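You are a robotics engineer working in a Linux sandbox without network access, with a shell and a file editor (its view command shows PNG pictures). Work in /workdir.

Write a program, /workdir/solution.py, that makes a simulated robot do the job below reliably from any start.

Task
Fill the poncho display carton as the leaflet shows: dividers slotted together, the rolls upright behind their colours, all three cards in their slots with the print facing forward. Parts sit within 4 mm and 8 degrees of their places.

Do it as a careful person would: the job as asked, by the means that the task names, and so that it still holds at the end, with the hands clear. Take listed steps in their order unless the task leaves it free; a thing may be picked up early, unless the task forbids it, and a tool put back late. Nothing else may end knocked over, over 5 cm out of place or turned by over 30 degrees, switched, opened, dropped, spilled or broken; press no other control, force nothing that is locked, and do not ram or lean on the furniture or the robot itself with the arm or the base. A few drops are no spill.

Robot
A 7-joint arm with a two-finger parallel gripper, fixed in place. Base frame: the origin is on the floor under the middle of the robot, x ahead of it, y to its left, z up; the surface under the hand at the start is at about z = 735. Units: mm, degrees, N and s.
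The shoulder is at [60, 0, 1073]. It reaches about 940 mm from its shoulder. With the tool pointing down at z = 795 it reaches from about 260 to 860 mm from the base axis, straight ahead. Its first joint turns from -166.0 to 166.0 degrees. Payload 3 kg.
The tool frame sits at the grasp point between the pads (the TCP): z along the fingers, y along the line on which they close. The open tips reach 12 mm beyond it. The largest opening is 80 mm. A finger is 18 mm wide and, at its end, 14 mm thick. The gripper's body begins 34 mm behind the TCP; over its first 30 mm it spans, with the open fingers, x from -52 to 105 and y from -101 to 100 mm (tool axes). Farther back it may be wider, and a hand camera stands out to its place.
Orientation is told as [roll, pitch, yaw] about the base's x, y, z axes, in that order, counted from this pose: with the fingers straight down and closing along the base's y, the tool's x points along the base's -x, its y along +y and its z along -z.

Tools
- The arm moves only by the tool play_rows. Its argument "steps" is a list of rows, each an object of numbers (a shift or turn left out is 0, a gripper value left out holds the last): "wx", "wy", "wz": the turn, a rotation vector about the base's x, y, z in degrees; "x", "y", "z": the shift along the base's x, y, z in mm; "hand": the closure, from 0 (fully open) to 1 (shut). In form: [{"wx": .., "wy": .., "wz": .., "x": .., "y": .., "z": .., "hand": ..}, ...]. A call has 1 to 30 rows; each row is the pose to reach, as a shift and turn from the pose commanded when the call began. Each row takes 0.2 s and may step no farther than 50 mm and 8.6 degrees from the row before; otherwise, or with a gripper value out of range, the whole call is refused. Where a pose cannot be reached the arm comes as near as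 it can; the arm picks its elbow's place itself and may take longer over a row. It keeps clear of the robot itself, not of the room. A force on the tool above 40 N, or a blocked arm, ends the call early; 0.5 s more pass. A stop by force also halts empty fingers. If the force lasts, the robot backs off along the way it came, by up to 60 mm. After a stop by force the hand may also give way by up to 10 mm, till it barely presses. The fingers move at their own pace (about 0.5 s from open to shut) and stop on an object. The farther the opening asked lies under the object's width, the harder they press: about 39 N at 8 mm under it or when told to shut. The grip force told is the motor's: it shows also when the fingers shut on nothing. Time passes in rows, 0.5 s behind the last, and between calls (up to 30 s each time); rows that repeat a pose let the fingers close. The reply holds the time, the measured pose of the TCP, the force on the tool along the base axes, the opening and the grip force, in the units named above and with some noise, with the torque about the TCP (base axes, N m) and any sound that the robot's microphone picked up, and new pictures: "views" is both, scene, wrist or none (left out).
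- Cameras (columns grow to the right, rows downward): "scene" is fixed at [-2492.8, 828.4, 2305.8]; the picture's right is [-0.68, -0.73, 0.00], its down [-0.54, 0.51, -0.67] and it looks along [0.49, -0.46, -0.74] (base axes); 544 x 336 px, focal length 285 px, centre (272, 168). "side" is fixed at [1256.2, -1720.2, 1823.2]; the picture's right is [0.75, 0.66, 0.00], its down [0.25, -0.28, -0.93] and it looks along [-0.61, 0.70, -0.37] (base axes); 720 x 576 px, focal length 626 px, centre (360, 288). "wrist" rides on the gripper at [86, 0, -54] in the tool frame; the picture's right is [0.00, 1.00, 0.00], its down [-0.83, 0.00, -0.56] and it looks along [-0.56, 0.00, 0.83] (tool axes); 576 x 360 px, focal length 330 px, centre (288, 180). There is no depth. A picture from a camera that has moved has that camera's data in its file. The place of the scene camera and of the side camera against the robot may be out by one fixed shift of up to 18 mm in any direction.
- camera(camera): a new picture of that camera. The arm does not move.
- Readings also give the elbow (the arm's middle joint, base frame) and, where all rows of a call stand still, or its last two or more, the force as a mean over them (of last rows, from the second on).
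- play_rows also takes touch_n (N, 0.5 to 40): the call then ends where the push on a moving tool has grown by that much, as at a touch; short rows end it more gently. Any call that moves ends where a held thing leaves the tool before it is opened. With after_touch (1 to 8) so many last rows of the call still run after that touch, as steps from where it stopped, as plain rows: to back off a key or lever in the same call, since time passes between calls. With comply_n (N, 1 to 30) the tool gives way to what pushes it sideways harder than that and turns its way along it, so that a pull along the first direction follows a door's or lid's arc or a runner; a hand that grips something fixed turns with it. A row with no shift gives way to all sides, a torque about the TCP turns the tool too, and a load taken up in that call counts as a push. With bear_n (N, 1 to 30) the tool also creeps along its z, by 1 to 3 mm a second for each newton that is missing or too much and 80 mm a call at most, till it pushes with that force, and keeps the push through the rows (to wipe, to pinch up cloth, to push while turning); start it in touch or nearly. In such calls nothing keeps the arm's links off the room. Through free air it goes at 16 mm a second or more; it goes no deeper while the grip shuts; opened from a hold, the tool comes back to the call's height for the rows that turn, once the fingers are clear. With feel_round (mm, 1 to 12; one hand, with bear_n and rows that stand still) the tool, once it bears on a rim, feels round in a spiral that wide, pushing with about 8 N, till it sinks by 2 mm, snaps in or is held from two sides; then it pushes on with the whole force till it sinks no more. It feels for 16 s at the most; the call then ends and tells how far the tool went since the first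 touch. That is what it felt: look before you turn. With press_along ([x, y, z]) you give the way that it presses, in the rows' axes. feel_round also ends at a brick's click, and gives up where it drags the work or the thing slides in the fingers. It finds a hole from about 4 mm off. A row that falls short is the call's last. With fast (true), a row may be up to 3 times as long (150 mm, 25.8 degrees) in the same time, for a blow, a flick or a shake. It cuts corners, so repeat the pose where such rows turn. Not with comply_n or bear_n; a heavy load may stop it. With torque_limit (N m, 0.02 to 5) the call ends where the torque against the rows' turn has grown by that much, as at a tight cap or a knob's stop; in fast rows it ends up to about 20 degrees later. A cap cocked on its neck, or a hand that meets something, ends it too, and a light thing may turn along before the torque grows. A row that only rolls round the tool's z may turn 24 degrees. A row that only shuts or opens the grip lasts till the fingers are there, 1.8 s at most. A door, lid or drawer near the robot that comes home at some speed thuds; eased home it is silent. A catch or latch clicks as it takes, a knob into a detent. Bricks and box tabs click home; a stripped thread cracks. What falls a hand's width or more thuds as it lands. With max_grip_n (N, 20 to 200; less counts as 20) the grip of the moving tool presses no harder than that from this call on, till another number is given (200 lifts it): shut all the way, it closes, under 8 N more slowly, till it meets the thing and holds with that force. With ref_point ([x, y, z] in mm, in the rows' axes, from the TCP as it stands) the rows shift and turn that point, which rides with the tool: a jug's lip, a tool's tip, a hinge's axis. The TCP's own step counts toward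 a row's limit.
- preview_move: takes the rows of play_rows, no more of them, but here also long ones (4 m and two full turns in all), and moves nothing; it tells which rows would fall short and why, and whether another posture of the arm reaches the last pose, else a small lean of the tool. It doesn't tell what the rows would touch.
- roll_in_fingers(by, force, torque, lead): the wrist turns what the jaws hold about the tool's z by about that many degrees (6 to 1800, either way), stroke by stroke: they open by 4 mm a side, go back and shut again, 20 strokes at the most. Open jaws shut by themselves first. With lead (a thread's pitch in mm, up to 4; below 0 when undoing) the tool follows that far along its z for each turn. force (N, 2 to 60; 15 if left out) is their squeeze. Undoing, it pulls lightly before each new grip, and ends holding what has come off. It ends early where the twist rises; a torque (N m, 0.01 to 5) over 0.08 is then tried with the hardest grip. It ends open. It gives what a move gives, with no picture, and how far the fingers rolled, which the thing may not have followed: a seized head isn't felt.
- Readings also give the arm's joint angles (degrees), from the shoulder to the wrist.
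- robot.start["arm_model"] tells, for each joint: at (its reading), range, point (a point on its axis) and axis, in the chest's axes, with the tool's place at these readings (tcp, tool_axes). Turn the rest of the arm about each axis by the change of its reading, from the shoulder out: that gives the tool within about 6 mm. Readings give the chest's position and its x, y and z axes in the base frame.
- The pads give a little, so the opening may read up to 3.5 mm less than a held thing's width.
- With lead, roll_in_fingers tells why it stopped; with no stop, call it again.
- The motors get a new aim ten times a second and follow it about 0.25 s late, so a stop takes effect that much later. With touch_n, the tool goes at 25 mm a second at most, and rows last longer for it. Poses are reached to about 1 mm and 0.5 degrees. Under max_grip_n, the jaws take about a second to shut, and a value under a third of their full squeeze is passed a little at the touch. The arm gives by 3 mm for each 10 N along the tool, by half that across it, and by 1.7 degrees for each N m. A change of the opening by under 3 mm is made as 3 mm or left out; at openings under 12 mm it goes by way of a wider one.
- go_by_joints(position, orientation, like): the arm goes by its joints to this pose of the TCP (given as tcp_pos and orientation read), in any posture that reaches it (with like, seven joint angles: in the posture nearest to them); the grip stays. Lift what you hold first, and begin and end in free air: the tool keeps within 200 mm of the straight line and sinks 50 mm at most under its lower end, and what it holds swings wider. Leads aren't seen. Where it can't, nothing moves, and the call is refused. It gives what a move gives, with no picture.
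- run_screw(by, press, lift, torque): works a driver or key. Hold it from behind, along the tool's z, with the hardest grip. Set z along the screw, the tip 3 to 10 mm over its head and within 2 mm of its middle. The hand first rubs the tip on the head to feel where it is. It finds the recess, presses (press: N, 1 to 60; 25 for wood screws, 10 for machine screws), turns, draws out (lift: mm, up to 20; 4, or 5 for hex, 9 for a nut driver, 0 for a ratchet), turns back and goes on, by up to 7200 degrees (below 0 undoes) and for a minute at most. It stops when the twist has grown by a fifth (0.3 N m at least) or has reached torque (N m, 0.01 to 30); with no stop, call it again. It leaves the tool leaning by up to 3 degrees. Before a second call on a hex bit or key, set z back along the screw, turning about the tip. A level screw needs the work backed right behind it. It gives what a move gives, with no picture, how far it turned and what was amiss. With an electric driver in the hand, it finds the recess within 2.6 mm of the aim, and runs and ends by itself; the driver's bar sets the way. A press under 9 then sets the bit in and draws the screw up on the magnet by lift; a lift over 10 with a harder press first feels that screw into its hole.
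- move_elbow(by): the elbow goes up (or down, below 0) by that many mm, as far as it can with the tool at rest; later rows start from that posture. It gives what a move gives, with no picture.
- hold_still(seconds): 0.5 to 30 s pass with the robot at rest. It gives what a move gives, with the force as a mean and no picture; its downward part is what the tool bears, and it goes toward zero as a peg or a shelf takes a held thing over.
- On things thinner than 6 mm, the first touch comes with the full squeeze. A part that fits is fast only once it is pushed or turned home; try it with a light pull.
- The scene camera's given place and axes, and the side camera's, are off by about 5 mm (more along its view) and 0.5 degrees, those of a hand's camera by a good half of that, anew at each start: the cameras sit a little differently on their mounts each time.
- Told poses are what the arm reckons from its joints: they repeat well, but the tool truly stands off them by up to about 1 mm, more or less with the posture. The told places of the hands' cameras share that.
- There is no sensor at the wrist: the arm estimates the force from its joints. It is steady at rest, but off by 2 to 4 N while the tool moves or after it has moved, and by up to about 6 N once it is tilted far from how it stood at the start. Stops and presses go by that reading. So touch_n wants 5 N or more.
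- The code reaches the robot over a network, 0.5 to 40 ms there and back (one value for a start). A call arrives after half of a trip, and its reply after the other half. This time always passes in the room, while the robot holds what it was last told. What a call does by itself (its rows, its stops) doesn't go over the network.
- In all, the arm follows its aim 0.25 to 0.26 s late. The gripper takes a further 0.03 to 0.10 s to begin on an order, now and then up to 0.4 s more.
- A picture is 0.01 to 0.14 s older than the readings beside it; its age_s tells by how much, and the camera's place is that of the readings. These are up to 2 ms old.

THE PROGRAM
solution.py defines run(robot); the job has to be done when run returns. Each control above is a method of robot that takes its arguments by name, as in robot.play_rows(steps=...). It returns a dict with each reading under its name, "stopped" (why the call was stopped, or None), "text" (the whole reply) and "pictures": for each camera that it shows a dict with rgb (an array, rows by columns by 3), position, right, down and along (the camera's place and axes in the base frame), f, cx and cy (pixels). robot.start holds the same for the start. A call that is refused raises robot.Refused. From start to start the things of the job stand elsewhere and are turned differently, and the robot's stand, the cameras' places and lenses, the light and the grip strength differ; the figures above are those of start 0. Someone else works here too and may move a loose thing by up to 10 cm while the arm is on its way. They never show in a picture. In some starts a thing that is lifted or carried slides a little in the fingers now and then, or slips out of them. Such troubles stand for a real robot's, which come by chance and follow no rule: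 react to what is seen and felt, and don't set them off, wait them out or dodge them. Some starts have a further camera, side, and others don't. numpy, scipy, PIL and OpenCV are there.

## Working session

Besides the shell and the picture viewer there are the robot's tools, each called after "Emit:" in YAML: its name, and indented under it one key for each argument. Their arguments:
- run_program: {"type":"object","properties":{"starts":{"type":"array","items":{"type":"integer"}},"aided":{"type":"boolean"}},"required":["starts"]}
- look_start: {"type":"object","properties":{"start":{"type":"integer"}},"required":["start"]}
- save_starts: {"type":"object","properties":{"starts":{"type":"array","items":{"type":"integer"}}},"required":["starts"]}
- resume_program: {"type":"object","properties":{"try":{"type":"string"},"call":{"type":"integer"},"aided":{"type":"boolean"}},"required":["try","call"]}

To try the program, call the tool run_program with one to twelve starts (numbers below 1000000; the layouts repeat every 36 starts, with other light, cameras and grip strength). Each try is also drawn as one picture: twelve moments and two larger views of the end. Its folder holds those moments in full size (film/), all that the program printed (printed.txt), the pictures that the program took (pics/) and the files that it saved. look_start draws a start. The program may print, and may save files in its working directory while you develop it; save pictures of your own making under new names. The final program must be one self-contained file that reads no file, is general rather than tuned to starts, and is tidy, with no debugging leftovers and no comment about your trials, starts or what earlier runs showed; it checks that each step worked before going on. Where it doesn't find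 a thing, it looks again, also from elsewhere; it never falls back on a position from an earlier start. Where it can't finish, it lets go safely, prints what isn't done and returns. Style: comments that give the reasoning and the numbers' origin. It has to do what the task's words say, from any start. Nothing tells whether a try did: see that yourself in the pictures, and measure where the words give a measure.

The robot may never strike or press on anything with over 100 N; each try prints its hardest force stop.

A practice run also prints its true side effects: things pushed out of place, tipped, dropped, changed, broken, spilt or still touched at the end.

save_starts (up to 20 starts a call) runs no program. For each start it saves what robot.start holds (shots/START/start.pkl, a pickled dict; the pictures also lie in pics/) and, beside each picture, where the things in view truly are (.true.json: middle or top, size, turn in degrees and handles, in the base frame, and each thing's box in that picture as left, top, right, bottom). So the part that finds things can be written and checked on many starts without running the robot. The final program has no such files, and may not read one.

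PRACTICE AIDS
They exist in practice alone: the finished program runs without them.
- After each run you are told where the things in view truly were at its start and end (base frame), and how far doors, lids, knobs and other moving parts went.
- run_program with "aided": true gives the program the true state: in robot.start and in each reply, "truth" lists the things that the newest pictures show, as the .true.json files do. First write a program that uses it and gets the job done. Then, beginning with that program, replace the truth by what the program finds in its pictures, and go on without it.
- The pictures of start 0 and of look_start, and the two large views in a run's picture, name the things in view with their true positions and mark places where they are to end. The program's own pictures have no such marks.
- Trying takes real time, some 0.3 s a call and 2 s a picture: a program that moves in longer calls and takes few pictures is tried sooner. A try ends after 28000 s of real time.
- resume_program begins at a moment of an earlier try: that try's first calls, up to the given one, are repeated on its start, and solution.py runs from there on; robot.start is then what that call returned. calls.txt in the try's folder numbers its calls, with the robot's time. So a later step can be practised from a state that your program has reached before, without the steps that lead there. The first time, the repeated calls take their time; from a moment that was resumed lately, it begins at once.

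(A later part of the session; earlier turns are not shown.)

```bash
cd /workdir; sed -n 250,480p src/c_job.py
```

```text
        self.arm.set_jaws(80)
        for distance, pitch in ((260, 0), (300, 12)):
            view = self.look_at(foot, (0, 0, sheet.height), 0, distance, pitch)
            grid = shift_grid(3 + sheet.height / 15, reach, 0.4)
            shift, clarity = peak(grid, outline_score(view, foot, sheet, grid, 1.0))
            log('sheet', sheet.name.replace(' ', '_'), shift, clarity)
            if clarity > 0.28:
                return foot @ pose(0, shift[1])
        return None

    def plan_grip(self, sheet, foot):
        """The grip nearest to the middle and to upright that reaches both the stand and the slot."""
        seat, obstacles = self.carton @ sheet.seat, self.obstacles()
        leans = (-3.5,) if sheet is DIVIDERS[-1] else (0.0, -2.5)
        options = [(tilt + shift / 3 - lean - depth / 2 + (side < 0), tilt, shift, lean, depth, side)
                   for tilt in range(0, 48, 3) for shift in range(0, sheet.length // 2 - 12, 6)
                   for lean in leans for depth in sheet.depths for side in (90, -90)]
        for _, tilt, shift, lean, depth, side in sorted(options):
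            grip = pose(0, -shift, sheet.height - depth, rx=tilt) @ pose(rz=side) @ DOWN
            leaning = foot @ pose(ry=lean)
            tools = leaning @ grip, raised(seat @ grip, 24)
            if (all(reachable(raised(tool, up)) for tool in tools for up in (0, 25))
                    and all(room_for(tool, 3, obstacles) > 2 for tool in tools)
                    and room_for(grip, 20, edge_of(sheet, sheet.height)) > 3):
                log('grip', sheet.name, tilt, side, lean, shift, depth)
                return grip, leaning, side
        raise Trouble(f'the {sheet.name} is out of reach')

    def take_sheet(self, sheet, foot):
        arm = self.arm
        grip, foot, side = self.plan_grip(sheet, foot)
        tool = foot @ grip
        arm.set_jaws(18 + sheet.height / 5 if 'card' in sheet.name else 22)
        aside = pose(*(foot[:3, 0] * (-15 if sheet is DIVIDERS[-1] else 0)))
        above = tool @ pose(z=-46)
        self.go(within_reach(aside @ tool @ pose(z=-70)))
        self.move(aside @ above, above, tool, touch_n=8)
        if not arm.grasp(THICKNESS, 40):
            raise Trouble(f'the fingers missed the {sheet.name}')
        arm.look()  # dev
        shift, turn = difference(grip, inverse(foot) @ arm.tool)
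        grip = pose(0, *(grip[1:3, 3] + shift[1:]), rx=turn[0]) @ pose(*-grip[:3, 3]) @ grip
        self.travel = TRAVEL + sheet.height / 3
        self.held = sheet, grip
        self.move(foot @ pose(z=16) @ inverse(foot) @ tool, step=6)
        self.move(within_reach(aside @ foot @ pose(z=40) @ inverse(foot) @ tool), step=15)
        return grip, side

    def level_on_mat(self, sheet, grip):
        """Stand the held sheet on the mat, which squares it up in the fingers and shows how far it has slid."""
        standing = self.free_spot(edge_of(sheet, 0), grip, 3, sheet) @ grip
        self.go(raised(standing, 45))
        self.arm.move(raised(standing, -12), step=3, touch_n=12)
        slid = (self.arm.tool - standing)[2, 3]
        log('levelled', slid)
        self.held = sheet, raised(grip, slid)
        return self.held[1]

    def enter_slot(self, sheet, grip, across):
        """One attempt to lower the sheet into its slot; gives how far the hand stopped over its seat."""
        arm, seat = self.arm, self.carton @ sheet.seat
        slot_depth, corner = RIM - sheet.seat[2, 3], pose(0, -sheet.tab / 2)
        tip, inward = np.degrees(min(14 / sheet.tab, 0.12)), min(3.0, sheet.tab / 50)

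        def at(height, along, tip=0.0):
            return (seat @ pose(across, along, slot_depth) @ corner @ pose(rx=tip) @ inverse(corner)
                    @ pose(z=height) @ grip)

        seated, obstacles = at(-slot_depth, -0.7), self.obstacles()
        lowest = next((up for up in range(-6, 24) if room_for(raised(seated, up), 14, obstacles) > 2), 24)
        deepest = lowest - slot_depth
        self.go(at(60, inward, tip))
        self.move(at(35, inward, tip))
        arm.look()  # dev
        entered = arm.move(at(-4, inward, tip), at(-4, -1.5, tip), at(max(-16, deepest), -1.0, tip),
                           at(max(-22, deepest), -0.7), step=3, touch_n=8)
        if entered and deepest < -22:
            arm.move(raised(seated, lowest), step=4, touch_n=9)
        short = (arm.tool - seated)[2, 3]
        log('seated', sheet.name.replace(' ', '_'), across, lowest, entered, short, apply(inverse(seat) @ arm.tool @ inverse(grip), (0, 0, 0)))
        arm.look()  # dev
        if entered and short < max(lowest + 3, 12):
            return short
        log('MISSED')
        self.move(raised(arm.aim, slot_depth + 30 - short), step=8)
        return None

    def insert_sheet(self, sheet, grip, side):
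        for across in (0.0, 0.0, -0.6, 0.6, 0.0, -1.2, 1.2, -1.8, 1.8):
            self.check_carton(wrap(side + heading(sheet.seat), 45))
            short = self.enter_slot(sheet, grip, across)
            if short is not None:
                return short
            grip = self.level_on_mat(sheet, grip)
        raise Trouble(f'the {sheet.name} does not go into its slot')

    def press_home(self, sheet):
        """Press on the sheet's top with the fingertips; gives how high it stands over its seat."""
        arm, top = self.arm, self.carton @ sheet.seat @ pose(z=sheet.height + 12)
        touching = top @ (pose(7, rz=90) if 'short' in sheet.name else pose()) @ DOWN
        arm.set_jaws(0, 20)
        self.go(within_reach(raised(touching, 32)))
        arm.move(raised(touching, 32), raised(touching, -6), step=3, touch_n=7)
        high = (arm.tool - touching)[2, 3]
        log('pressed', high)
        self.move(within_reach(raised(touching, 35)))
        return high

    def fit_sheet(self, sheet, foot):
        for _ in range(3):
            high = self.insert_sheet(sheet, *self.take_sheet(sheet, foot))
            self.let_go(14)
            if abs(high) > 1.5:
                high = self.press_home(sheet)
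            if abs(high) < 3.0:
                return
            log('NOT HOME')
            foot = raised(self.carton @ sheet.seat, high)
        raise Trouble(f'the {sheet.name} does not go home')

    # ------------------------------------------------------------ rolls

    def survey_rolls(self):
        """Find the rolls that stand on the mat. Two pictures must agree, or a cap at another height could mislead."""
        self.arm.set_jaws(80)
        missing = sum(cell.name not in self.done for cell in CELLS)
        views, sightings = [], []
        for point, yaw, distance, pitch in (((-30, -270), 0, 350, 12), ((-30, -240), 90, 430, 25),
                                            ((-30, -60), 0, 430, 20), ((-30, 0), 90, 430, 25)):
            views.append(self.look_at(self.mat, (*point, ROLL_HEIGHT), yaw, distance, pitch))
            sightings += find_rolls(views[-1], self.mat @ pose(-20, -130), 260, 380)
            self.rolls = []
            for roll in sightings:
                u, v, _ = apply(inverse(self.carton), roll.place)
                known = any(np.linalg.norm(roll.place - other.place) < 30 for other in self.rolls)
                if not known and (abs(u) > 90 or abs(v) > 115) and sum(roll_shows(view, roll) for view in views) > 1:
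                    self.rolls.append(roll)
                    self.tints.setdefault(roll.colour, roll.tint)
            log('rolls', len(self.rolls), 'filled', 12 - missing) if len(views) > 1 else 0
            if len(self.rolls) >= missing:
                return

    def filled_cells(self):
        """The cells in which an upright roll of the right colour is seen."""
        self.arm.set_jaws(80)
        rolls = []
        for yaw, distance, pitch in ((90, 330, 25), (0, 380, 25)):
            view = self.look_at(self.carton, (0, 0, RIM), yaw, distance, pitch)
            self.follow_carton(view, self.carton)
            rolls += find_rolls(view, self.carton @ pose(z=4), 70, 95)
            seen = [cell.name for cell in CELLS
                    if any(roll.colour == cell.colour and np.linalg.norm(roll.place - apply(self.carton, cell.place)) < 10
                           for roll in rolls)]
            log('cells', len(seen))
            if len(seen) == len(CELLS):
                break
        return seen

    def roll_grip(self, roll):
        """The most upright grip for a roll that is within reach and leaves the hand room."""
        obstacles = self.obstacles(but=roll)
        for lean in sorted(range(-36, 37, 4), key=abs):
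            options = []
            for yaw in range(-135, 225, 15):
                tool = (pose(*roll.place, rz=heading(self.mat) + yaw)
                        @ pose(z=ROLL_GRIP + min(abs(lean) / 3, 5), ry=lean) @ DOWN)
                if reachable(tool) and reachable(raised(tool, 30)):
                    room = room_for(tool, 60, obstacles)
                    if room > 2:
                        options.append((min(room, 8) - abs(yaw - 45) / 90, yaw, tool))
            if options:
                return max(options)[2], lean
        return None, None

    def take_roll(self, colour):
        """Pick up a roll of that colour. Gives the tool's pose against the roll's foot."""
        arm = self.arm
        options = [(roll, *self.roll_grip(roll)) for roll in self.rolls if roll.colour == colour]
        options = [option for option in options if option[1] is not None]
        if not options:
            raise Trouble(f'no {colour} roll stands within reach')
        roll, tool, lean = min(options, key=lambda option: (abs(option[2]), np.linalg.norm(option[0].place)))
        arm.set_jaws(60)
        self.go(within_reach(tool @ pose(z=-85)))
        view = arm.look()
        near = [seen.place for seen in find_rolls(view, pose(*roll.place), 8, 8) if seen.colour == colour]
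        place = near[0] if near else roll.place
        if np.linalg.norm(place - roll.place) > 4 or not (near or roll_shows(view, roll)):
            raise Trouble(f'the {colour} roll has been moved')
        log('roll', colour, lean, place - roll.place)
        tool = pose(*(place - roll.place)) @ tool
        self.move(tool @ pose(z=-42))
        self.move(tool, touch_n=8)
        if not arm.grasp(2 * ROLL_RADIUS, 25):
            raise Trouble(f'the fingers missed the {colour} roll')
        self.rolls = [other for other in self.rolls if other is not roll]
        self.held = None, inverse(pose(*place, rz=heading(self.mat))) @ tool
        self.move(raised(tool, 30), step=15)
        return self.held[1], lean

    def set_roll_down(self, grip):
        standing = self.free_spot(ROLL_OUTLINE[:24], grip, 60) @ grip
        self.go(raised(standing, 30))
        self.arm.move(raised(standing, -12), step=4, touch_n=9)
        log('set down', (self.arm.tool - standing)[2, 3])
        self.let_go(60)

    def fit_roll(self, cell):
        arm = self.arm
        for _ in range(3):
            grip, lean = self.take_roll(cell.colour)
            if not lean:
                break
            self.set_roll_down(grip)
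            self.survey_rolls()
        else:
            raise Trouble(f'the {cell.name} cannot be taken from above')
        for _ in range(3):
            self.check_carton(45)
            seated = self.carton @ pose(*cell.place, rz=45) @ pose(z=ROLL_GRIP) @ DOWN
            self.move(raised(seated, 125), raised(seated, 78))
            arm.look()  # dev
            touched = not arm.move(raised(seated, -5), touch_n=9, step=6)
            short = (arm.tool - seated)[2, 3]
            log('placed', cell.colour, touched, short)
            if short < 20:
                return self.let_go(54)
            log('MISSED')
        raise Trouble(f'the {cell.name} does not go into its cell')
```

```bash
cd /workdir; cat src/d_mend.py src/z_dev.py dev/x_drop.py dev/x_rec.py dev/x_a.py
```

```text
    # ------------------------------------------------------------ after a mishap

    def views_round(self, place):
        """Pictures of a place on the mat's plan from all sides that the arm reaches."""
        self.arm.set_jaws(80)
        views, target = [], apply(self.mat, (*place, 20))
        for yaw, pitch in ((-80, 0), (0, 0), (0, 30), (90, 0), (180, 0)):
            tools = [self.at_travel_height(looking_at(target, heading(self.mat) + yaw + turn, 380, pitch))
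                     for turn in (0, -20, 20, -40, 40)]
            tool = next(filter(reachable, tools), None)
            if tool is not None:
                self.go(tool)
                views.append(self.arm.look())
        return views

    def search(self, score, way, size, gaps, earlier=None):
        """The best guess at a thing that lies near a way (two points on the mat's plan), and its score."""
        def in_front_of_leaflet(guesses, gap):
            return score(guesses, gap) * (apply(inverse(self.mat), guesses[:, :3, 3])[:, 0] < 150)

        places = np.linspace(*way, 250000) + self.rng.normal(0, 60, (250000, 2))
        guesses = self.mat @ scatter(self.rng, places, *size)
        if earlier is not None:
            guesses[::50] = vary(self.rng, np.tile(earlier, (5000, 1, 1)), np.linspace(0, 15, 5000))
        guess, clarity = climb(self.rng, in_front_of_leaflet, guesses, gaps)
        log('FOUND', *(inverse(self.mat) @ guess)[:3, [3, 1, 0]].T, clarity)
        return guess, clarity

    def on_plan(self, frame):
        return (inverse(self.mat) @ frame)[:2, 3]

    def find_fallen_sheet(self, sheet, expected):
        """The foot frame of a sheet, sought where it is expected, then all along its way to the carton."""
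        tints = [self.tints[sheet.name]] + [self.tints['ONE SIZE card']] * ('card' in sheet.name)
        panels = np.array([apply(foot, np.array([(0, -1, 0), (0, 1, 0), (0, 1, 2), (0, -1, 2)]) * (0, length, height) / 2)
                           for foot, length, height in self.panels(sheet)])
        ways = [(sheet.stand[:2, 3], (-40, 0)), ((-40, 0), (-40, 0)), ((-40, 350), (-40, -350))]
        views, guess = [], None
        if expected is not None:
            guess = expected @ pose(z=sheet.height / 2)
            ways.insert(0, (self.on_plan(guess),) * 2)
        for way in ways:
            place = np.mean(way, 0)
            for _ in range(2):
                views = views[-10:] + self.views_round(place)
                guess, clarity = self.search(sheet_score(views, sheet, tints, panels), way, (sheet.length, sheet.height),
                                             (10, 7, 5, 4, 3, 2.2, 1.6, 1.2), guess)
                place, looked_at = self.on_plan(guess), place
                if clarity > 0.6 and np.linalg.norm(place - looked_at) < 70:
                    break
            if clarity > (0.52 if 'card' in sheet.name else 0.58):
                return right_way_round(views, sheet, guess)
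        raise Stuck(f'the {sheet.name} was not found')

    def plan_rescue(self, sheet, foot):
        """The hand's poses and openings that pick a fallen sheet up, the grip, and how it goes into its stand."""
        face, clutter = face_of(sheet), self.clutter(sheet)
        stand, options = self.mat @ sheet.stand, []
        for depth in (12, 5):
            rim = patch(sheet.length / 2 - depth, depth + 30 * (sheet.tab < sheet.length), sheet.height - depth, pitch=14)
            rim = rim[((rim == rim.min(0)) | (rim == rim.max(0)))[:, 1:].any(1)]
            for point, angle, side in product(rim, range(-180, 180, 15), (90, -90)):
                grip = pose(*point, rx=angle) @ pose(rz=side) @ DOWN
                if (foot @ grip)[2, 2] > 0.4 or room_for(grip, 20, face) < 5:
                    continue
                for regrips, standing in ways_to_stand(sheet):
                    tool = stand @ standing @ grip
                    if tool[2, 2] < -0.2 and self.room(tool, 14, clutter) > 3 and reachable(raised(tool, 45)):
                        cost = 40 * regrips + 20 * tool[2, 2] + abs(point[1]) / 10 - 3 * depth
                        options += [(cost + wedge + opening / 20, wedge, opening, grip, standing)
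                                    for wedge in (0, 15, 30, 45, 55) for opening in (16, 26, 50, 80)]
                        break
        for cost, wedge, opening, grip, standing in sorted(options, key=first):
            stages = scoop(foot, grip, face, wedge, opening)
            entry, last = stages[0][0], stages[-1][0]
            if (all(self.room(tool, opening, clutter) > 2 for tool in (entry, entry @ pose(z=-30), last))
                    and room_for(entry, opening, apply(foot, face)) > 3 and reachable(raised(last, 40))):
                log('RESCUE', cost, wedge, opening, grip[:3, 3], grip[:3, 2], standing[:3, 2], entry[:3, 2] @ self.mat[:3, :3])
                return stages, grip, standing
        return None

    def slides(self, sheet, foot, clutter):
        """The ways in which a lying sheet can slide: what each gains, the frame on the edge to push, and the shift."""
        middle = foot @ pose(z=sheet.height / 2)
        u, v, _ = apply(inverse(self.mat) @ foot, face_of(sheet)).T
        left = min(u.min() - (TABLE_FRONT - 32), u.mean() - (TABLE_FRONT + 11))
        wanted = self.mat[:3, :2] @ (-1, np.clip((LANE - v.mean()) / 200, -0.3, 0.3))

        def overlap(shift):
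            x, y, z = apply(inverse(pose(*shift) @ middle), clutter).T
            inside = (np.abs(y) < sheet.length / 2 - 3) & (np.abs(z) < sheet.height / 2 - 3)
            return (x * np.sign(middle[2, 0]))[inside].max(initial=0.0)

        for quarter, skew, most in product(range(4), (0, -17, 17, -34, 34), (50, 25)):
            across, along = ((sheet.height, sheet.length), (sheet.length, sheet.height), (sheet.height, sheet.tab),
                             (sheet.length, sheet.height))[quarter]
            side = middle @ pose(rx=90 * quarter) @ pose(z=across / 2)
            inward = np.degrees(np.arctan2(-side[1, 2], -side[0, 2]))
            way = pose(rz=inward + skew)[:3, 0]
            shift = way * min(most, left / max(-way @ self.mat[:3, 0], 0.1))
            if abs(side[2, 2]) < 0.7 and shift @ wanted > 3 and overlap(shift) < overlap(0 * way) + 1.5:
                in_line = (way @ side[:3, 1]) / (way @ side[:3, 2]) * across / 2
                for offset in np.array((0, -0.3, 0.3, -0.6, 0.6, -0.8, 0.8, -0.95, 0.95)) * along / 2:
                    gain = shift @ wanted * 0.5 ** (abs(offset - in_line) / 50 + abs(skew) / 100)
                    yield gain, pose(*apply(side, (0, offset, 0)), rz=inward), shift

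    def plan_push(self, sheet, foot):
        """The tool's poses before and after a push that brings a lying sheet nearer to the table's edge."""
        clutter, face = self.clutter(sheet), apply(foot, face_of(sheet))
        hands = []
        for aside, ahead, yaw in product((0, -10, 10, -20, 20, -35, 35), (0, 15, 30), (0, 90, 180, 270)):
            front, flank = (14, 9) if yaw % 180 else (9, 14)
            hands.append((1 - (abs(aside) + ahead) / 200,
                          pose(rx=aside, ry=ahead) @ pose(-front, np.sign(aside) * flank, 12, rz=yaw) @ DOWN))
        options = [(gain * ease, edge, hand, shift) for gain, edge, shift in self.slides(sheet, foot, clutter)
                   for ease, hand in hands]
        for gain, edge, hand, shift in sorted(options, key=first, reverse=True):
            start, end = edge @ pose(-5) @ hand, pose(*shift) @ edge @ hand
            path = start, end, between(start, end, 0.5)
            lowest = None
            for up in np.arange(2.0, -7.1, -0.5):
                if not all(self.room(raised(tool, up), 0, clutter) > 0.3 for tool in path):
                    break
                lowest = up
            if lowest is not None and room_for(raised(start, lowest), 0, face) > 3 and reachable(raised(start, 40)):
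                log('PUSH', gain, lowest, *(inverse(self.mat) @ start)[:3, [3, 2, 1]].T, shift @ self.mat[:3, :3])
                return raised(start, lowest), raised(end, lowest)
        raise Stuck(f'the {sheet.name} lies where the fingers can neither get under it nor push it')

    def push(self, sheet, foot):
        """Slide a lying sheet a short way; gives the foot frame where it is then expected."""
        arm = self.arm
        start, end = self.plan_push(sheet, foot)
        arm.set_jaws(0, 20)
        self.go(raised(start, 25))
        self.move(raised(start, 6), step=8, touch_n=10)
        touched = not arm.move(raised(start, -3), step=1.5, touch_n=6)
        up = max((arm.tool - start)[2, 3] + 1.0, -1.0) if touched else 0.0
        log('PUSHING', touched, (arm.tool - start)[2, 3])
        self.move(raised(start, up))
        arm.move(raised(end, up), step=4, touch_n=7)
        log('PUSHED', (arm.tool - end)[:3, 3] @ self.mat[:3, :3])
        arm.look()  # dev
        shift = (arm.tool - start)[:2, 3]
        self.move(pose(*(-4 * unit((end - start)[:3, 3]))) @ arm.aim, raised(arm.aim, 40), step=12)
        return pose(*shift) @ foot

    def pick_up(self, stages):
        arm = self.arm
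        entry, opening = stages[0]
        arm.set_jaws(opening)
        self.go(within_reach(raised(entry @ pose(z=-40), 30)))
        self.move(entry @ pose(z=-40), touch_n=10)
        arm.look()  # dev
        arm.move(entry, step=4, touch_n=8)
        log('ENTRY', difference(entry, arm.tool)[0])
        arm.look()  # dev
        for tool, opening in stages[1:]:
            self.move(tool, opening=opening)
        arm.look()  # dev
        if not arm.grasp(THICKNESS, 40):
            log('SCOOP MISSED')
            self.let_go(22)
        return arm.held_width is not None

    def put_in_stand(self, sheet, grip):
        arm = self.arm
        for _ in range(3):
            grip = self.level_on_mat(sheet, grip)
            standing = self.mat @ sheet.stand @ grip
            self.go(raised(standing, 35))
            for across in (0.0, -1.0, 1.0, -2.0, 2.0):
                tool = pose(*(across * self.mat[:3, 0])) @ standing
                self.move(raised(tool, 18), step=8)
                arm.move(tool, step=3, touch_n=7)
                log('STAND', across, (arm.tool - tool)[2, 3])
                if (arm.tool - tool)[2, 3] < 5:
                    arm.set_jaws(14)
                    self.move(arm.aim @ pose(z=-40), step=12)
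                    return
        raise Stuck(f'the {sheet.name} does not go back into its stand')

    def restand(self, sheet):
        """Find a sheet that is not where it should be, and bring it back into its stand."""
        self.check_carton(0)
        self.find_mat(self.mat)
        expected = None
        for _ in range(14):
            self.travel = TRAVEL + 30
            foot = self.find_fallen_sheet(sheet, expected)
            off = inverse(self.mat @ sheet.stand) @ foot
            log('OFF', off[:3, 3], off[0, 0], off[2, 2])
            if (np.all(np.abs(off[:3, 3]) < (5, 22, 4)) and off[2, 2] > 0.98
                    and (off[0, 0] > 0 or 'divider' in sheet.name)):
                return
            plan = self.plan_rescue(sheet, foot)
            if plan is None:
                expected = self.push(sheet, foot)
                continue
            stages, grip, standing = plan
            expected = foot
            if self.pick_up(stages):
                face = apply(inverse(grip), face_of(sheet))
                hang = max(np.max(-face @ tool[2, :3]) for tool in (self.arm.aim, standing @ grip))
                self.travel = max(TRAVEL, 180 + hang)
                self.held = sheet, standing @ grip
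                self.move(raised(self.arm.aim, 40), step=8)
                self.arm.look()  # dev
                self.put_in_stand(sheet, standing @ grip)
                expected = self.mat @ sheet.stand @ standing
        raise Stuck(f'the {sheet.name} could not be brought back into its stand')

    def find_fallen_rolls(self):
        """Look for the rolls that stand neither on the mat nor in their cells."""
        self.fallen, views = [], []
        for colour in HUES:
            wanted = sum(cell.colour == colour and cell.name not in self.done for cell in CELLS)
            for _ in range(wanted - sum(roll.colour == colour for roll in self.rolls)):
                views = views or self.views_round((-40, -280)) + self.views_round((-40, -40))
                guess = None
                for _ in range(2):
                    if guess is not None:
                        views += self.views_round(self.on_plan(guess))
                    guess, clarity = self.search(roll_score(views, self.tints[colour], self.roll_outlines()),
                                                 ((-40, -400), (-40, 120)), (ROLL_HEIGHT, 2 * ROLL_RADIUS),
                                                 (9, 7, 5, 4, 3, 2.2), guess)
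                if clarity > 0.13:
                    self.fallen.append(guess @ pose(rx=-90) @ pose(z=-ROLL_HEIGHT / 2))

    def plan_raising(self, foot):
        """The tool's pose for taking a fallen roll, and the grip; None if it is hemmed in."""
        clutter = self.clutter(foot)
        for lean, height in product((0, 20, 35, 45, 55, 65, 75, 90), (ROLL_GRIP, 62, 45)):
            options = []
            for way, turn in product((-1, 1), range(0, 360, 10)):
                grip = pose(z=height, ry=way * lean) @ DOWN
                tool = foot @ pose(rz=turn) @ grip
                if (abs(tool[2, 1]) < 0.3 and tool[2, 2] < -0.6 and reachable(raised(tool, 60))
                        and room_for(grip, 50, ROLL_OUTLINE) > 1):
                    room = self.room(tool, 62, clutter)
                    if room > 3:
                        options.append((min(room, 10) - 10 * abs(tool[2, 1]), tool, grip))
            if options:
                _, tool, grip = max(options, key=first)
                log('RAISE', lean, height, _, tool[:3, 2] @ self.mat[:3, :3])
                with suppress(Trouble):
                    self.free_spot(ROLL_OUTLINE[:24], grip, 60, foot)
                    return foot, tool, grip
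        return None

    def tidy_rolls(self):
        """Take stock of the rolls and stand up those that have fallen, as far as there is room."""
        self.travel = TRAVEL + 30
        for _ in range(8):
            self.done += [name for name in self.filled_cells() if name not in self.done]
            self.survey_rolls()
            self.find_fallen_rolls()
            plan = next(filter(None, map(self.plan_raising, self.fallen)), None)
            if plan is None:
                return
            foot, tool, grip = plan
            self.arm.set_jaws(62)
            self.go(raised(tool, 60))
            self.arm.look()  # dev
            self.arm.move(tool, step=6, touch_n=8)
            log('REACHED', difference(tool, self.arm.tool)[0])
            if self.arm.grasp(2 * ROLL_RADIUS, 25):
                self.fallen = [other for other in self.fallen if other is not foot]
                self.travel, self.held = TRAVEL + 30, (None, grip)
                self.move(raised(tool, 60), step=15)
                self.set_roll_down(grip)
            else:
                log('ROLL MISSED')
                self.let_go(62)

    # ------------------------------------------------------------ all of it

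    def empty_hand(self):
        """Put back what is still held, and draw the open hand away."""
        sheet, grip = self.held if self.arm.held_width else (None, None)
        with suppress(Lost):
            if sheet:
                self.put_in_stand(sheet, grip)
            elif grip is not None:
                self.set_roll_down(grip)
        self.let_go(min(80, max(22, self.arm.opening + 10)))

    def recover(self, trouble):
        log('TROUBLE', trouble)
        self.mishaps += 1
        if isinstance(trouble, Stuck) or self.mishaps > 12:
            raise trouble
        self.empty_hand()

    def fit_sheets(self, sheets):
        for sheet in sheets:
            in_doubt = False
            while sheet.name not in self.done:
                try:
                    if in_doubt:
                        self.restand(sheet)
                    foot = self.see_sheet(sheet, self.mat @ sheet.stand, 25)
                    if foot is None:
                        raise Trouble(f'the {sheet.name} is not in its stand')
                    self.fit_sheet(sheet, foot)
                    self.done.append(sheet.name)
                except Trouble as trouble:
                    self.recover(trouble)
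                    in_doubt = in_doubt or not isinstance(trouble, Lost)

    def fit_rolls(self):
        in_doubt = False
        while any(cell.name not in self.done for cell in CELLS):
            try:
                if in_doubt:
                    self.tidy_rolls()
                    in_doubt = False
                    continue
                empty = [cell for cell in CELLS if cell.name not in self.done]
                cell = next((cell for cell in empty if any(roll.colour == cell.colour for roll in self.rolls)), empty[0])
                self.fit_roll(cell)
                self.done.append(cell.name)
            except Trouble as trouble:
                self.recover(trouble)
                in_doubt = True

    def do(self):
        self.calibrate()
        self.learn_tints(self.find_mat(self.carton))
        self.survey_rolls()
        self.fit_sheets(DIVIDERS)
        self.fit_rolls()
        self.fit_sheets(CARDS)
        filled = self.filled_cells()
        cards = [card.name for card in CARDS
                 if self.see_sheet(card._replace(tab=card.length), self.carton @ card.seat, 4) is not None]
        log('FINAL', len(filled), len(cards))
        self.look_at(self.carton, (0, 0, RIM), 0, 330)


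def run(robot):
    Job(robot).do()


# ======== development wrapper ========
import pickle, sys, traceback
np.set_printoptions(precision=2, suppress=True, linewidth=200)
_LOG, _PICS, _N = [], [], [0]
def _fmt(a): return f'{a:.2f}' if isinstance(a, (float, np.floating)) else str(a)
def log(*a): _LOG.append('## ' + ' '.join(map(_fmt, a)))
class _Spy:
    def __init__(s, robot): s._r = robot; s.start = robot.start; s.Refused = robot.Refused
    def __getattr__(s, name):
        f = getattr(s._r, name)
        def call(**kw):
            r = f(**kw); _N[0] += 1
            who = '/'.join(fr.name for fr in traceback.extract_stack()[:-1] if fr.name not in ('run', 'do', '<module>', 'move') and fr.filename == __file__)[-60:]
            job = _JOB[0]; p = np.array(r.get('tcp_pos', [0, 0, 0]))
            if job is not None and job.carton is not None: p = apply(inverse(job.carton), p)
            k = {a: b for a, b in kw.items() if a not in ('steps', 'position', 'orientation', 'like', 'views')}
            line = f"{_N[0]} t={r.get('time_s')} {who} {k or ''} p={p} F={r.get('contact_force')} w={r.get('gripper_width')} g={r.get('grip_force')} q3={r.get('joint angles', [0]*7)[2]}"
            if r.get('stopped'): line += ' STOP: ' + (r['stopped'][:17] + ' touch' if 'as much as was asked' in r['stopped'] else r['stopped'][:200])
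            for l in r.get('text', '').split('\n'):
                if 'sound' in l.lower() or 'heard' in l.lower(): line += ' | ' + l
            if r.get('pictures', {}).get('wrist') is not None:
                q = r['pictures']['wrist']; line += f' PIC {len(_PICS)}'
                _PICS.append(dict(q, rgb=np.asarray(q['rgb'], np.uint8), name=who.replace('/look', '').split('/')[-1], who=who, call=_N[0], tool=pose(*r['tcp_pos'], *r['orientation']) @ DOWN,
                                  width=r['gripper_width'], mount=job.arm.mount, bench=job.carton, truth=r.get('truth')))
            _LOG.append(line)
            return r
        return call
_JOB = [None]
_init = Job.__init__
def _init2(self, robot): _init(self, robot); _JOB[0] = self
Job.__init__ = _init2
_run = run
def run(robot):
    try: _run(_Spy(robot))
    except Exception: log(traceback.format_exc()); print(traceback.format_exc()[-120:])
    finally:
        open('log.txt', 'w').write('\n'.join(_LOG) + '\n')
        for p in _PICS: p['rgb'] = cv2.imencode('.png', p['rgb'])[1]
        pickle.dump(_PICS, open('pics.pkl', 'wb'))


def drop(self, t, target_yaw):
    """Emulate a slip t seconds after the lift, on the real path."""
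    arm = self.arm
    start = arm.aim
    high = self.at_travel_height(start)
    goal = looking_at(apply(self.carton, (0, 0, RIM)), heading(self.carton) + target_yaw, 300)
    if t < 2.3:
        a, b, f = start, raised(start, np.interp(t, (0.7, 1.3, 1.8), (-26, -24, 0))), 1.0
    elif t < 3.7:
        a, b, f = start, high, min(1.0, (t - 2.3) / 1.0)
    else:
        self.move(high); a, b, f = high, goal, (t - 3.7) / 1.8
    shift, turn = difference(a, b)
    n = int(max(np.linalg.norm(shift) / 40, np.linalg.norm(turn) / 7)) + 1
    rows = []
    for i in range(1, int(f * n) + 3):
        T = between(a, b, min(1, i / n))
        rows.append(dict(zip(('x', 'y', 'z', 'wx', 'wy', 'wz'), np.concatenate(difference(arm.aim, T)).tolist())))
        if i > f * n + 1: rows[-1]['hand'] = 1 - (arm.held_width + 10) / 80
    arm.held_width = None
    arm.note(arm.robot.play_rows(steps=rows)); arm.aim = T
    log('DROP', t, apply(inverse(self.mat), between(a, b, f)[:3, 3]))
    return between(a, b, f)[:3, 3]


_take_sheet, _take_roll, _recover = Job.take_sheet, Job.take_roll, Job.recover
DROPS = {}


def take_sheet(self, sheet, foot):
    grip, side = _take_sheet(self, sheet, foot)
    if sheet.name in DROPS:
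        log('DROPPING', sheet.name)
        drop(self, DROPS.pop(sheet.name), wrap(side + heading(sheet.seat), 45))
        raise Lost('forced drop')
    return grip, side


def take_roll(self, colour):
    grip, lean = _take_roll(self, colour)
    if DROPS.get(colour):
        log('DROPPING', colour)
        drop(self, DROPS[colour].pop(), 45)
        raise Lost('forced drop')
    return grip, lean


def recover(self, trouble):
    if 'forced' in str(trouble): self.mishaps = 8
    _recover(self, trouble)


Job.take_sheet, Job.take_roll, Job.recover = take_sheet, take_roll, recover


def begin(self):
    self.calibrate(); self.learn_tints(self.find_mat(self.carton)); self.survey_rolls()
    log('MAT', list(map(float, self.mat.ravel())))
    return np.random.default_rng(int(self.arm.robot.start['pictures']['wrist']['rgb'].sum()))


def do(self):
    rng = begin(self)
    for k in rng.choice(5, 3, replace=False): DROPS[DIVIDERS[k].name] = rng.uniform(2.6, 4.7)
    self.fit_sheets(DIVIDERS)
Job.do = do
```

```bash
cd /workdir; cat dev/rec.py dev/resc.py dev/lib.py; python3 dev/rec.py 021 | cut -c1-2200
```

```text
import sys,glob,re
# recovery story of runs
for d in [x for a in sys.argv[1:] for x in sorted(glob.glob(f'/workdir/runs/{a}*'),key=lambda x:int(x.split('start')[1]))]:
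    try: L=open(d+'/log.txt').read().split('\n')
    except Exception: print(d,'no log'); continue
    out=[]; pic=''; call=''
    for l in L:
        if re.match(r'\d+ t=',l):
            call=l.split()[0]
            if 'PIC' in l: pic=l.split()[-1]
            if 'STOP' in l and 'touch' not in l.split('STOP')[1]: out.append(f"<{call} {l.split()[2].split('/')[-2:]} {l.split('STOP: ')[1][:50]}>")
            elif '|' in l and 'drop' not in l: out.append(f"<{call} {l.split('|',1)[1][:30]}>")
        elif l.startswith('## '):
            w=l[3:].split(); n=[float(x) for x in re.findall(r'-?\d+\.?\d*',l)]
            f=lambda a:','.join(f'{x:.0f}' for x in a); g=lambda a:','.join(f'{x:.1f}'.replace('0.','.').replace('-.0','0').replace('.0','0' if abs(x)<.5 else '') for x in a)
            if w[0]=='DROPPING': out.append(f'\n  DROP {w[1][0]}{w[2][0] if len(w)>2 else ""}@{call}')
            elif w[0]=='FOUND': out.append(f'F{pic}({f(n[:3])}|{g(n[3:6])}|{g(n[6:9])}){n[9]:.2f}')
            elif w[0]=='PUSH': out.append(f'P@{call}({f(n[11:13])})')
            elif w[0]=='PUSHED':
                if max(map(abs,n[:2]))>2: out.append(f'short({f(n)})')
            elif w[0]=='RESCUE': out.append(f'R@{call}(w{n[1]:.0f} o{n[2]:.0f} g{f(n[4:6])} z{g(n[-3:])})')
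            elif w[0] in('ENTRY','REACHED'):
                if max(map(abs,n))>1.5: out.append(f'{w[0]}({f(n)})')
            elif w[0]=='STAND': out.append(f'S{n[0]:.0f}:{n[1]:.0f}')
            elif w[0]=='levelled': out.append(f'L{n[0]:.0f}')
            elif w[0]=='seated': out.append(f'={w[1][0]}{w[1].split("_")[1][0]}{n[2]:.0f}')
            elif w[0]=='RAISE': out.append(f'RAISE@{call}({f(n[:2])})')
            elif w[0]=='placed': out.append('.' if abs(n[0])<3 else f'.{n[0]:.0f}')
            elif w[0]=='TROUBLE':
                if 'forced' not in l and 'not in its stand' not in l: out.append(f'T@{call}[{l[11:70]}]')
            elif w[0] in('SCOOP','ROLL','MISSED','NOT','FINAL','REFUSED','CARTON','set','UNDONE'): out.append(l[3:40])
        elif l and not l.startswith(' ') and 'Traceback' not in l: out.append('!!'+l[-90:])
    print(d.split('/')[-1],call,' '.join(out))
import sys,time; sys.path.insert(0,'dev')
from lib import *
exec(''.join(open('src/'+f).read() for f in ('a_base.py','b_find.py','b2_fallen.py','c_job.py','d_mend.py')))
def log(*a): print('   ',*[round(x,1) if isinstance(x,float) else x for x in a])
ALL=DIVIDERS+CARDS
cases=[(567,1,(-141,273.4,12),(0,1,0),(0,0,1)),(667,4,(-88,144,0),(.97,.22,0),(0,0,1)),(617,2,(-96,184,9.7),(.55,.83,.11),(-.06,-.1,.99)),(717,2,(-170.5,75.5,0),(.5,.87,0),(0,0,1)),(717,3,(-54.8,275,11),(0,1,0),(0,0,1)),
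(567,2,(-191,275,1),(0,1,0),(-.31,0,.95)),(717,2,(-191,275,1),(0,1,0),(-.31,0,.95)),(567,2,(-213,150,-10),(0,1,0),(0,0,1)),(717,0,(-213,20,-10),(0,1,0),(0,0,1)),(567,3,(-135,20,0),(0,1,0),(0,0,1)),(672,0,(13.5,-45,42.3),(-.02,.94,-.34),(0,.34,.94)),
(667,6,(-40,160,0),(.6,.8,0),(0,0,1)),(667,5,(-40,270,12),(.1,1,0),(0,0,1))]
for n,(r,k,c,y,x) in enumerate(cases):
    if len(sys.argv)>1 and str(n) not in sys.argv: continue
    M=pose(rz=45)@pose(r,0,746)
    J=Job.__new__(Job); J.mat=J.carton=M; J.fallen=[]; J.done=[o.name for o in ALL[:k]]+([c.name for c in CELLS] if k>4 else [])
    J.rolls=[] if k>4 else [Roll('red',apply(M,(-143+82*i,v,0)),0) for i in range(4) for v in (-190,-272,-354)]
    x=unit(x); y=unit(np.array(y)-x*(x@y)); z=np.cross(x,y)
    T=pose(*c); T[:3,:3]=np.c_[x,y,z]; sheet=ALL[k]
    foot=M@T@pose(z=-sheet.height/2)
    print(n,r,sheet.name)
    for step in range(7):
        t=time.time(); print('  at',J.on_plan(foot@pose(z=sheet.height/2)))
        if J.plan_rescue(sheet,foot): print('    ',round(time.time()-t)); break
        t1=time.time()
        try: a,b=J.plan_push(sheet,foot)
        except Trouble as e: print('   ',e); break
        d=(b-a)[:3,3]; foot=pose(*(d-5*unit(d)))@foot; print('    ',round(t1-t),round(time.time()-t1))
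import sys,pickle,json,time,glob; sys.path.insert(0,'src'); sys.path.insert(0,'dev')
import numpy as np,cv2
from mont import mont
np.set_printoptions(precision=2,suppress=True,linewidth=170)
def load(run): return pickle.load(open(f'runs/{run}/pics.pkl','rb'))
def load(run):
    P=pickle.load(open(f'runs/{run}/pics.pkl','rb'))
    for p in P:
        if p['rgb'].ndim<3: p['rgb']=cv2.imdecode(p['rgb'],1)
    return P
def mat_of(run):
    import re
    for l in open(f'runs/{run}/log.txt'):
        if l.startswith('## MAT'): return np.array(eval(l[7:])).reshape(4,4)
021_start128 364 =bl-0 
  DROP fl@63 F29(-39,142,63|0,-1,.1|0,-.1,-1)0.74 R@88(w55 o80 g-70,44 z-.6,-.1,-.8) SCOOP MISSED F37(-48,145,63|-.1,-1,.1|0,-.1,-1)0.69 R@118(w55 o80 g-7,51 z-.5,-.1,-.8) SCOOP MISSED F45(-56,145,63|-.1,-1,.1|0,-.1,-1)0.67 R@148(w55 o80 g-14,44 z-.6,0,-.8) SCOOP MISSED F53(-72,146,64|0,-1,.1|0,.1,1)0.71 R@178(w45 o50 g98,44 z-.1,.6,-.8) SCOOP MISSED F61(-116,157,8|0,-1,-.1|0,-.1,1)0.72 P@208(-16,-48) F67(-127,108,7|0,-1,-.1|0,.1,-1)0.81 P@229(-50,1) F73(-133,108,7|0,1,.1|0,.1,-1)0.80 P@250(-50,-1) F79(-161,105,7|-.1,1,.1|0,.1,-1)0.74 P@271(-50,-6) <280  heard: thud, thud> F85(-421,227,28|-.3,-.9,.2|.3,-.2,-.9)0.47 REFUSED F90(-337,216,144|-.2,.8,.6|.9,0,.4)0.48 F95(-338,212,148|-.2,.8,.5|1,.1,.2)0.50 REFUSED F100(2,-8,57|0,-1,-.1|0,.1,-1)0.46 F105(3,-8,56|0,-1,-.1|0,.1,-1)0.47 F110(-33,-22,134|0,.8,.7|0,.7,-.8)0.44 F115(-301,53,11|-.3,-.9,-.1|0,.1,-1)0.48 F120(0,4,46|0,-1,.1|-.5,-.1,-.8)0.44 T@364[the front long divider was not found] !!<run_path>.Stuck: the front long divider was not found
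021_start129 542 =bl0 
  DROP fl@61 F28(-40,141,63|0,-1,.1|0,.1,1)0.75 R@86(w45 o80 g98,44 z-.7,-.1,-.7) SCOOP MISSED F36(-52,140,63|-.1,-1,.1|0,-.1,-1)0.69 R@116(w55 o80 g-7,51 z-.6,-.1,-.8) SCOOP MISSED F44(-62,140,63|0,-1,.1|0,.1,1)0.68 R@146(w55 o80 g-21,51 z-.6,0,-.8) SCOOP MISSED F52(-71,140,64|0,-1,.1|0,.1,1)0.71 R@176(w45 o80 g-98,12 z.2,-.7,-.7) SCOOP MISSED F60(-58,122,65|0,1,-.1|0,.1,1)0.69 R@205(w30 o80 g-84,44 z0,.8,-.6) L6 S0:12 S-1:-0 F69(-113,272,107|0,0,-1|1,0,0)0.66 R@248(w0 o16 g-28,44 z0,-1,-.3) L-1 S0:12 S-1:12 S1:12 S-2:12 S2:12 L0 S0:12 S-1:12 S1:12 S-2:12 S2:12 L-0 S0:0 F78(-112,273,28|0,1,0|1,0,0)0.71 =fl0 
  DROP ls@354 F94(-98,274,13|0,1,0|0,0,-1)0.84 F99(-99,275,12|0,-1,0|0,0,1)0.88 P@388(-50,-0) short(28,-0,1) F105(-121,274,12|0,-1,0|0,0,1)0.80 P@409(-50,-0) F111(-181,274,3|0,1,0|-.5,0,.9)0.70 P@430(-33,-0) F117(-191,274,-1|0,-1,0|.3,0,-.9)0.64 P@451(-14,-48) <458  heard: thud> F123(-210,407,122|.1,.9,-.3|.1,-.3,-.9)0.47 F128(-198,482,112|-.1,.9,-.5|0,-.5,-.9)0.43 F133(-199,517,56|0,.9,-.5|0,-.5,-.9)0.45 F138(-6,-33,52|0,1,-.1|-.1,-.1,-1)0.44 F143(27,-11,38|0,1,-.1|.9,0,.3)0.47 F148(30,-12,32|0,1,0|-1,0,-.2)0.47 F153(-140,354,48|.2,.8,-.5|.4,-.5,-.8)0.48 F158(-59,413,28|1,0,0|0,-1,-.1)0.50 T@542[the left short divider was not found] !!<run_path>.Stuck: the left short divider was not found
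021_start130 88 
  DROP bl@34 T@58[the stands were not found] T@73[the stands were not found] T@88[the stands were not found] !!<run_path>.Trouble: the stands were not found
021_start131 128 
  DROP bl@36 F23(-22,25,39|-.1,-.9,-.3|0,.3,-.9)0.65 F28(-22,25,39|-.1,-.9,-.3|0,-.3,.9)0.72 R@71(w45 o50 g98,12 z-.1,-.5,-.9) L-1 S0:12 S-1:12 S1:0 F37(-156,274,110|0,0,1|-1,0,0)0.65 R@116(w0 o16 g-28,44 z0,1,.3) T@128[there is no room on the mat] !!<run_path>.Trouble: there is no room on the mat !!During handling of the above exception, another exception occurred: !!<run_path>.Trouble: there is no room on the mat
021_start132 234 
  DROP bl@51 F31(-41,48,44|.1,.9,.4|0,.4,-.9)0.53 F36(-41,48,43|-.1,-.9,-.3|0,.3,-.9)0.63 R@86(w55 o50 g98,44 z-.6,.2,-.8) SCOOP MISSED F44(-48,39,41|0,-.9,-.3|0,.3,-.9)0.58 F49(-48,39,41|0,.9,.3|0,.3,-.9)0.60 R@127(w45 o80 g98,44 z-.6,-.1,-.8) SCOOP MISSED F57(-78,20,63|-.1,.9,.3|-1,0,-.2)0.58 F62(-77,20,61|.1,-.9,-.3|1,0,.1)0.62 R@167(w0 o50 g0,44 z.1,.3,-.9) SCOOP MISSED F70(-71,19,62|-.1,.9,.3|-.9,0,-.3)0.63 R@191(w0 o50 g0,44 z.3,.1,-.9) <200 ['pick_up', 'look'] stopped in row 1: the held thing left the tool; th> SCOOP MISSED F78(-56,19,56|-.3,.9,.3|.7,0,.7)0.71 R@215(w15 o26 g-84,44 z.5,-.1,-.9) T@234[there is no room on the mat] !!<run_path>.Trouble: there is no room on the mat !!During handling of the above exception, another exception occurred: !!<run_path>.Trouble: there is no room on the mat
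021_start133 88 
  DROP bl@34 F22(-49,85,55|0,.9,.5|0,.5,-.9)0.56 F27(-49,85,55|0,-.9,-.5|0,.5,-.9)0.61 R@69(w45 o50 g-98,28 z-.5,-.1,-.8) T@88[there is no room on the mat] !!<run_path>.Trouble: there is no room on the mat !!During handling of the above exception, another exception occurred: !!<run_path>.Trouble: there is no room on the mat
021_start134 415 =bl57 MISSED L14 =bl0 
  DROP fl@75 F31(-91,206,25|-.1,-1,0|.9,-.1,-.3)0.63 F36(-91,206,25|-.1,-1,0|-.9,.1,.3)0.65 R@110(w15 o16 g28,44 z0,0,-1) L-2 S0:12 S-1:12 S1:12 S-2:12 S2:12 L0 S0:12 S-1:12 S1:12 S-2:12 S2:12 L-0 S0:0 F45(-112,275,27|0,1,0|1,0,0)0.73 =fl-0 =ls0 
  DROP ms@248 F66(-56,276,12|0,1,0|0,0,-1)0.84 F71(-56,276,12|0,1,0|0,0,-1)0.87 P@282(-50,0) F77(-106,277,13|0,1,0|.1,0,-1)0.69 P@303(-50,0) F83(-156,278,12|0,-1,0|0,0,1)0.74 P@324(-50,0) F89(-191,277,-2|0,1,0|.3,0,-.9)0.51 F94(-191,278,-2|0,-1,0|.3,0,-.9)0.53 F99(-191,277,-2|0,1,0|.3,0,-.9)0.53 F104(-191,277,-2|0,1,0|.3,0,-.9)0.53 F109(-4,-28,45|0,1,-.2|-.2,-.2,-.9)0.52 F114(-7,-26,51|0,-1,.1|-.1,-.1,-1)0.49 F119(-166,285,118|.7,-.7,.1|.2,0,-1)0.54 F124(-53,409,24|-1,0,0|0,.9,.3)0.48 T@415[the middle short divider was not found] !!<run_path>.Stuck: the middle short divider was not found
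021_start135 379 
  DROP bl@34 F22(-125,176,25|0,-1,0|-.9,0,.4)0.67 R@59(w15 o16 g-28,44 z-.1,0,-1) L-1 S0:12 S-1:-0 F31(-156,275,28|0,-1,0|-1,0,0)0.71 =bl-0 =fl-0 =ls0 
  DROP ms@190 F57(-75,209,14|-.4,-.9,0|-.1,0,1)0.71 F62(-74,208,14|.4,.9,0|0,0,1)0.74 P@225(-34,-37) F68(-74,208,13|-.4,-.9,0|0,0,1)0.71 P@246(-45,22) F74(-110,220,14|-.2,-1,0|0,0,-1)0.72 P@267(-49,12) F80(-159,232,13|.2,1,0|0,0,1)0.62 P@288(-49,12) <295  heard: thud> F86(-281,444,94|.3,.8,.6|1,-.2,-.2)0.50 F91(-182,427,68|-.3,.1,1|.1,1,-.1)0.43 F96(-165,427,68|-.3,.1,1|.1,1,0)0.46 F101(-256,11,132|.5,.8,.2|.8,-.3,-.5)0.48 F106(-282,7,132|.4,.8,.4|.8,-.1,-.5)0.60 F111(-1,-17,40|0,1,0|-.2,0,-1)0.44 F116(-164,291,89|-.7,.6,-.4|.2,-.4,-.9)0.65 F121(-51,409,28|-1,0,0|0,.9,.3)0.48 T@379[the middle short divider was not found] !!<run_path>.Stuck: the middle short divider was not found
021_start136 312 =bl0 
  DROP fl@59 =fl-0 =ls-0 
  DROP ms@124 F39(-55,273,13|0,1,0|0,0,-1)0.82 F44(-56,274,12|0,1,0|0,0,-1)0.84 P@158(-50,-0) F50(-106,274,13|0,-1,0|0,0,1)0.69 P@179(-50,-0) F56(-156,273,12|0,-1,0|0,0,-1)0.75 P@200(-50,-0) F62(-191,273,-1|0,-1,0|.3,0,-.9)0.61 P@221(-15,-48) <229  heard: thud PIC 63> F68(-153,424,106|.1,.9,-.3|0,-.3,-.9)0.45 F73(-165,421,69|-.3,0,1|.1,1,0)0.43 F78(-138,422,72|-.2,0,1|.1,1,0)0.46 F83(-137,421,73|-.1,0,1|.1,1,0)0.53 F88(-108,421,74|-.2,0,1|.1,1,0)0.49 F93(-103,420,70|-.2,0,1|0,1,0)0.55 F98(-134,420,76|0,0,1|0,1,0)0.52 F103(-122,420,71|-.2,0,1|0,1,0)0.54 T@312[the middle short divider was not found] !!<run_path>.Stuck: the middle short divider was not found
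021_start137 90 
  DROP bl@36 T@60[the stands were not found] T@75[the stands were not found] T@90[the stands were not found] !!<run_path>.Trouble: the stands were not found
```

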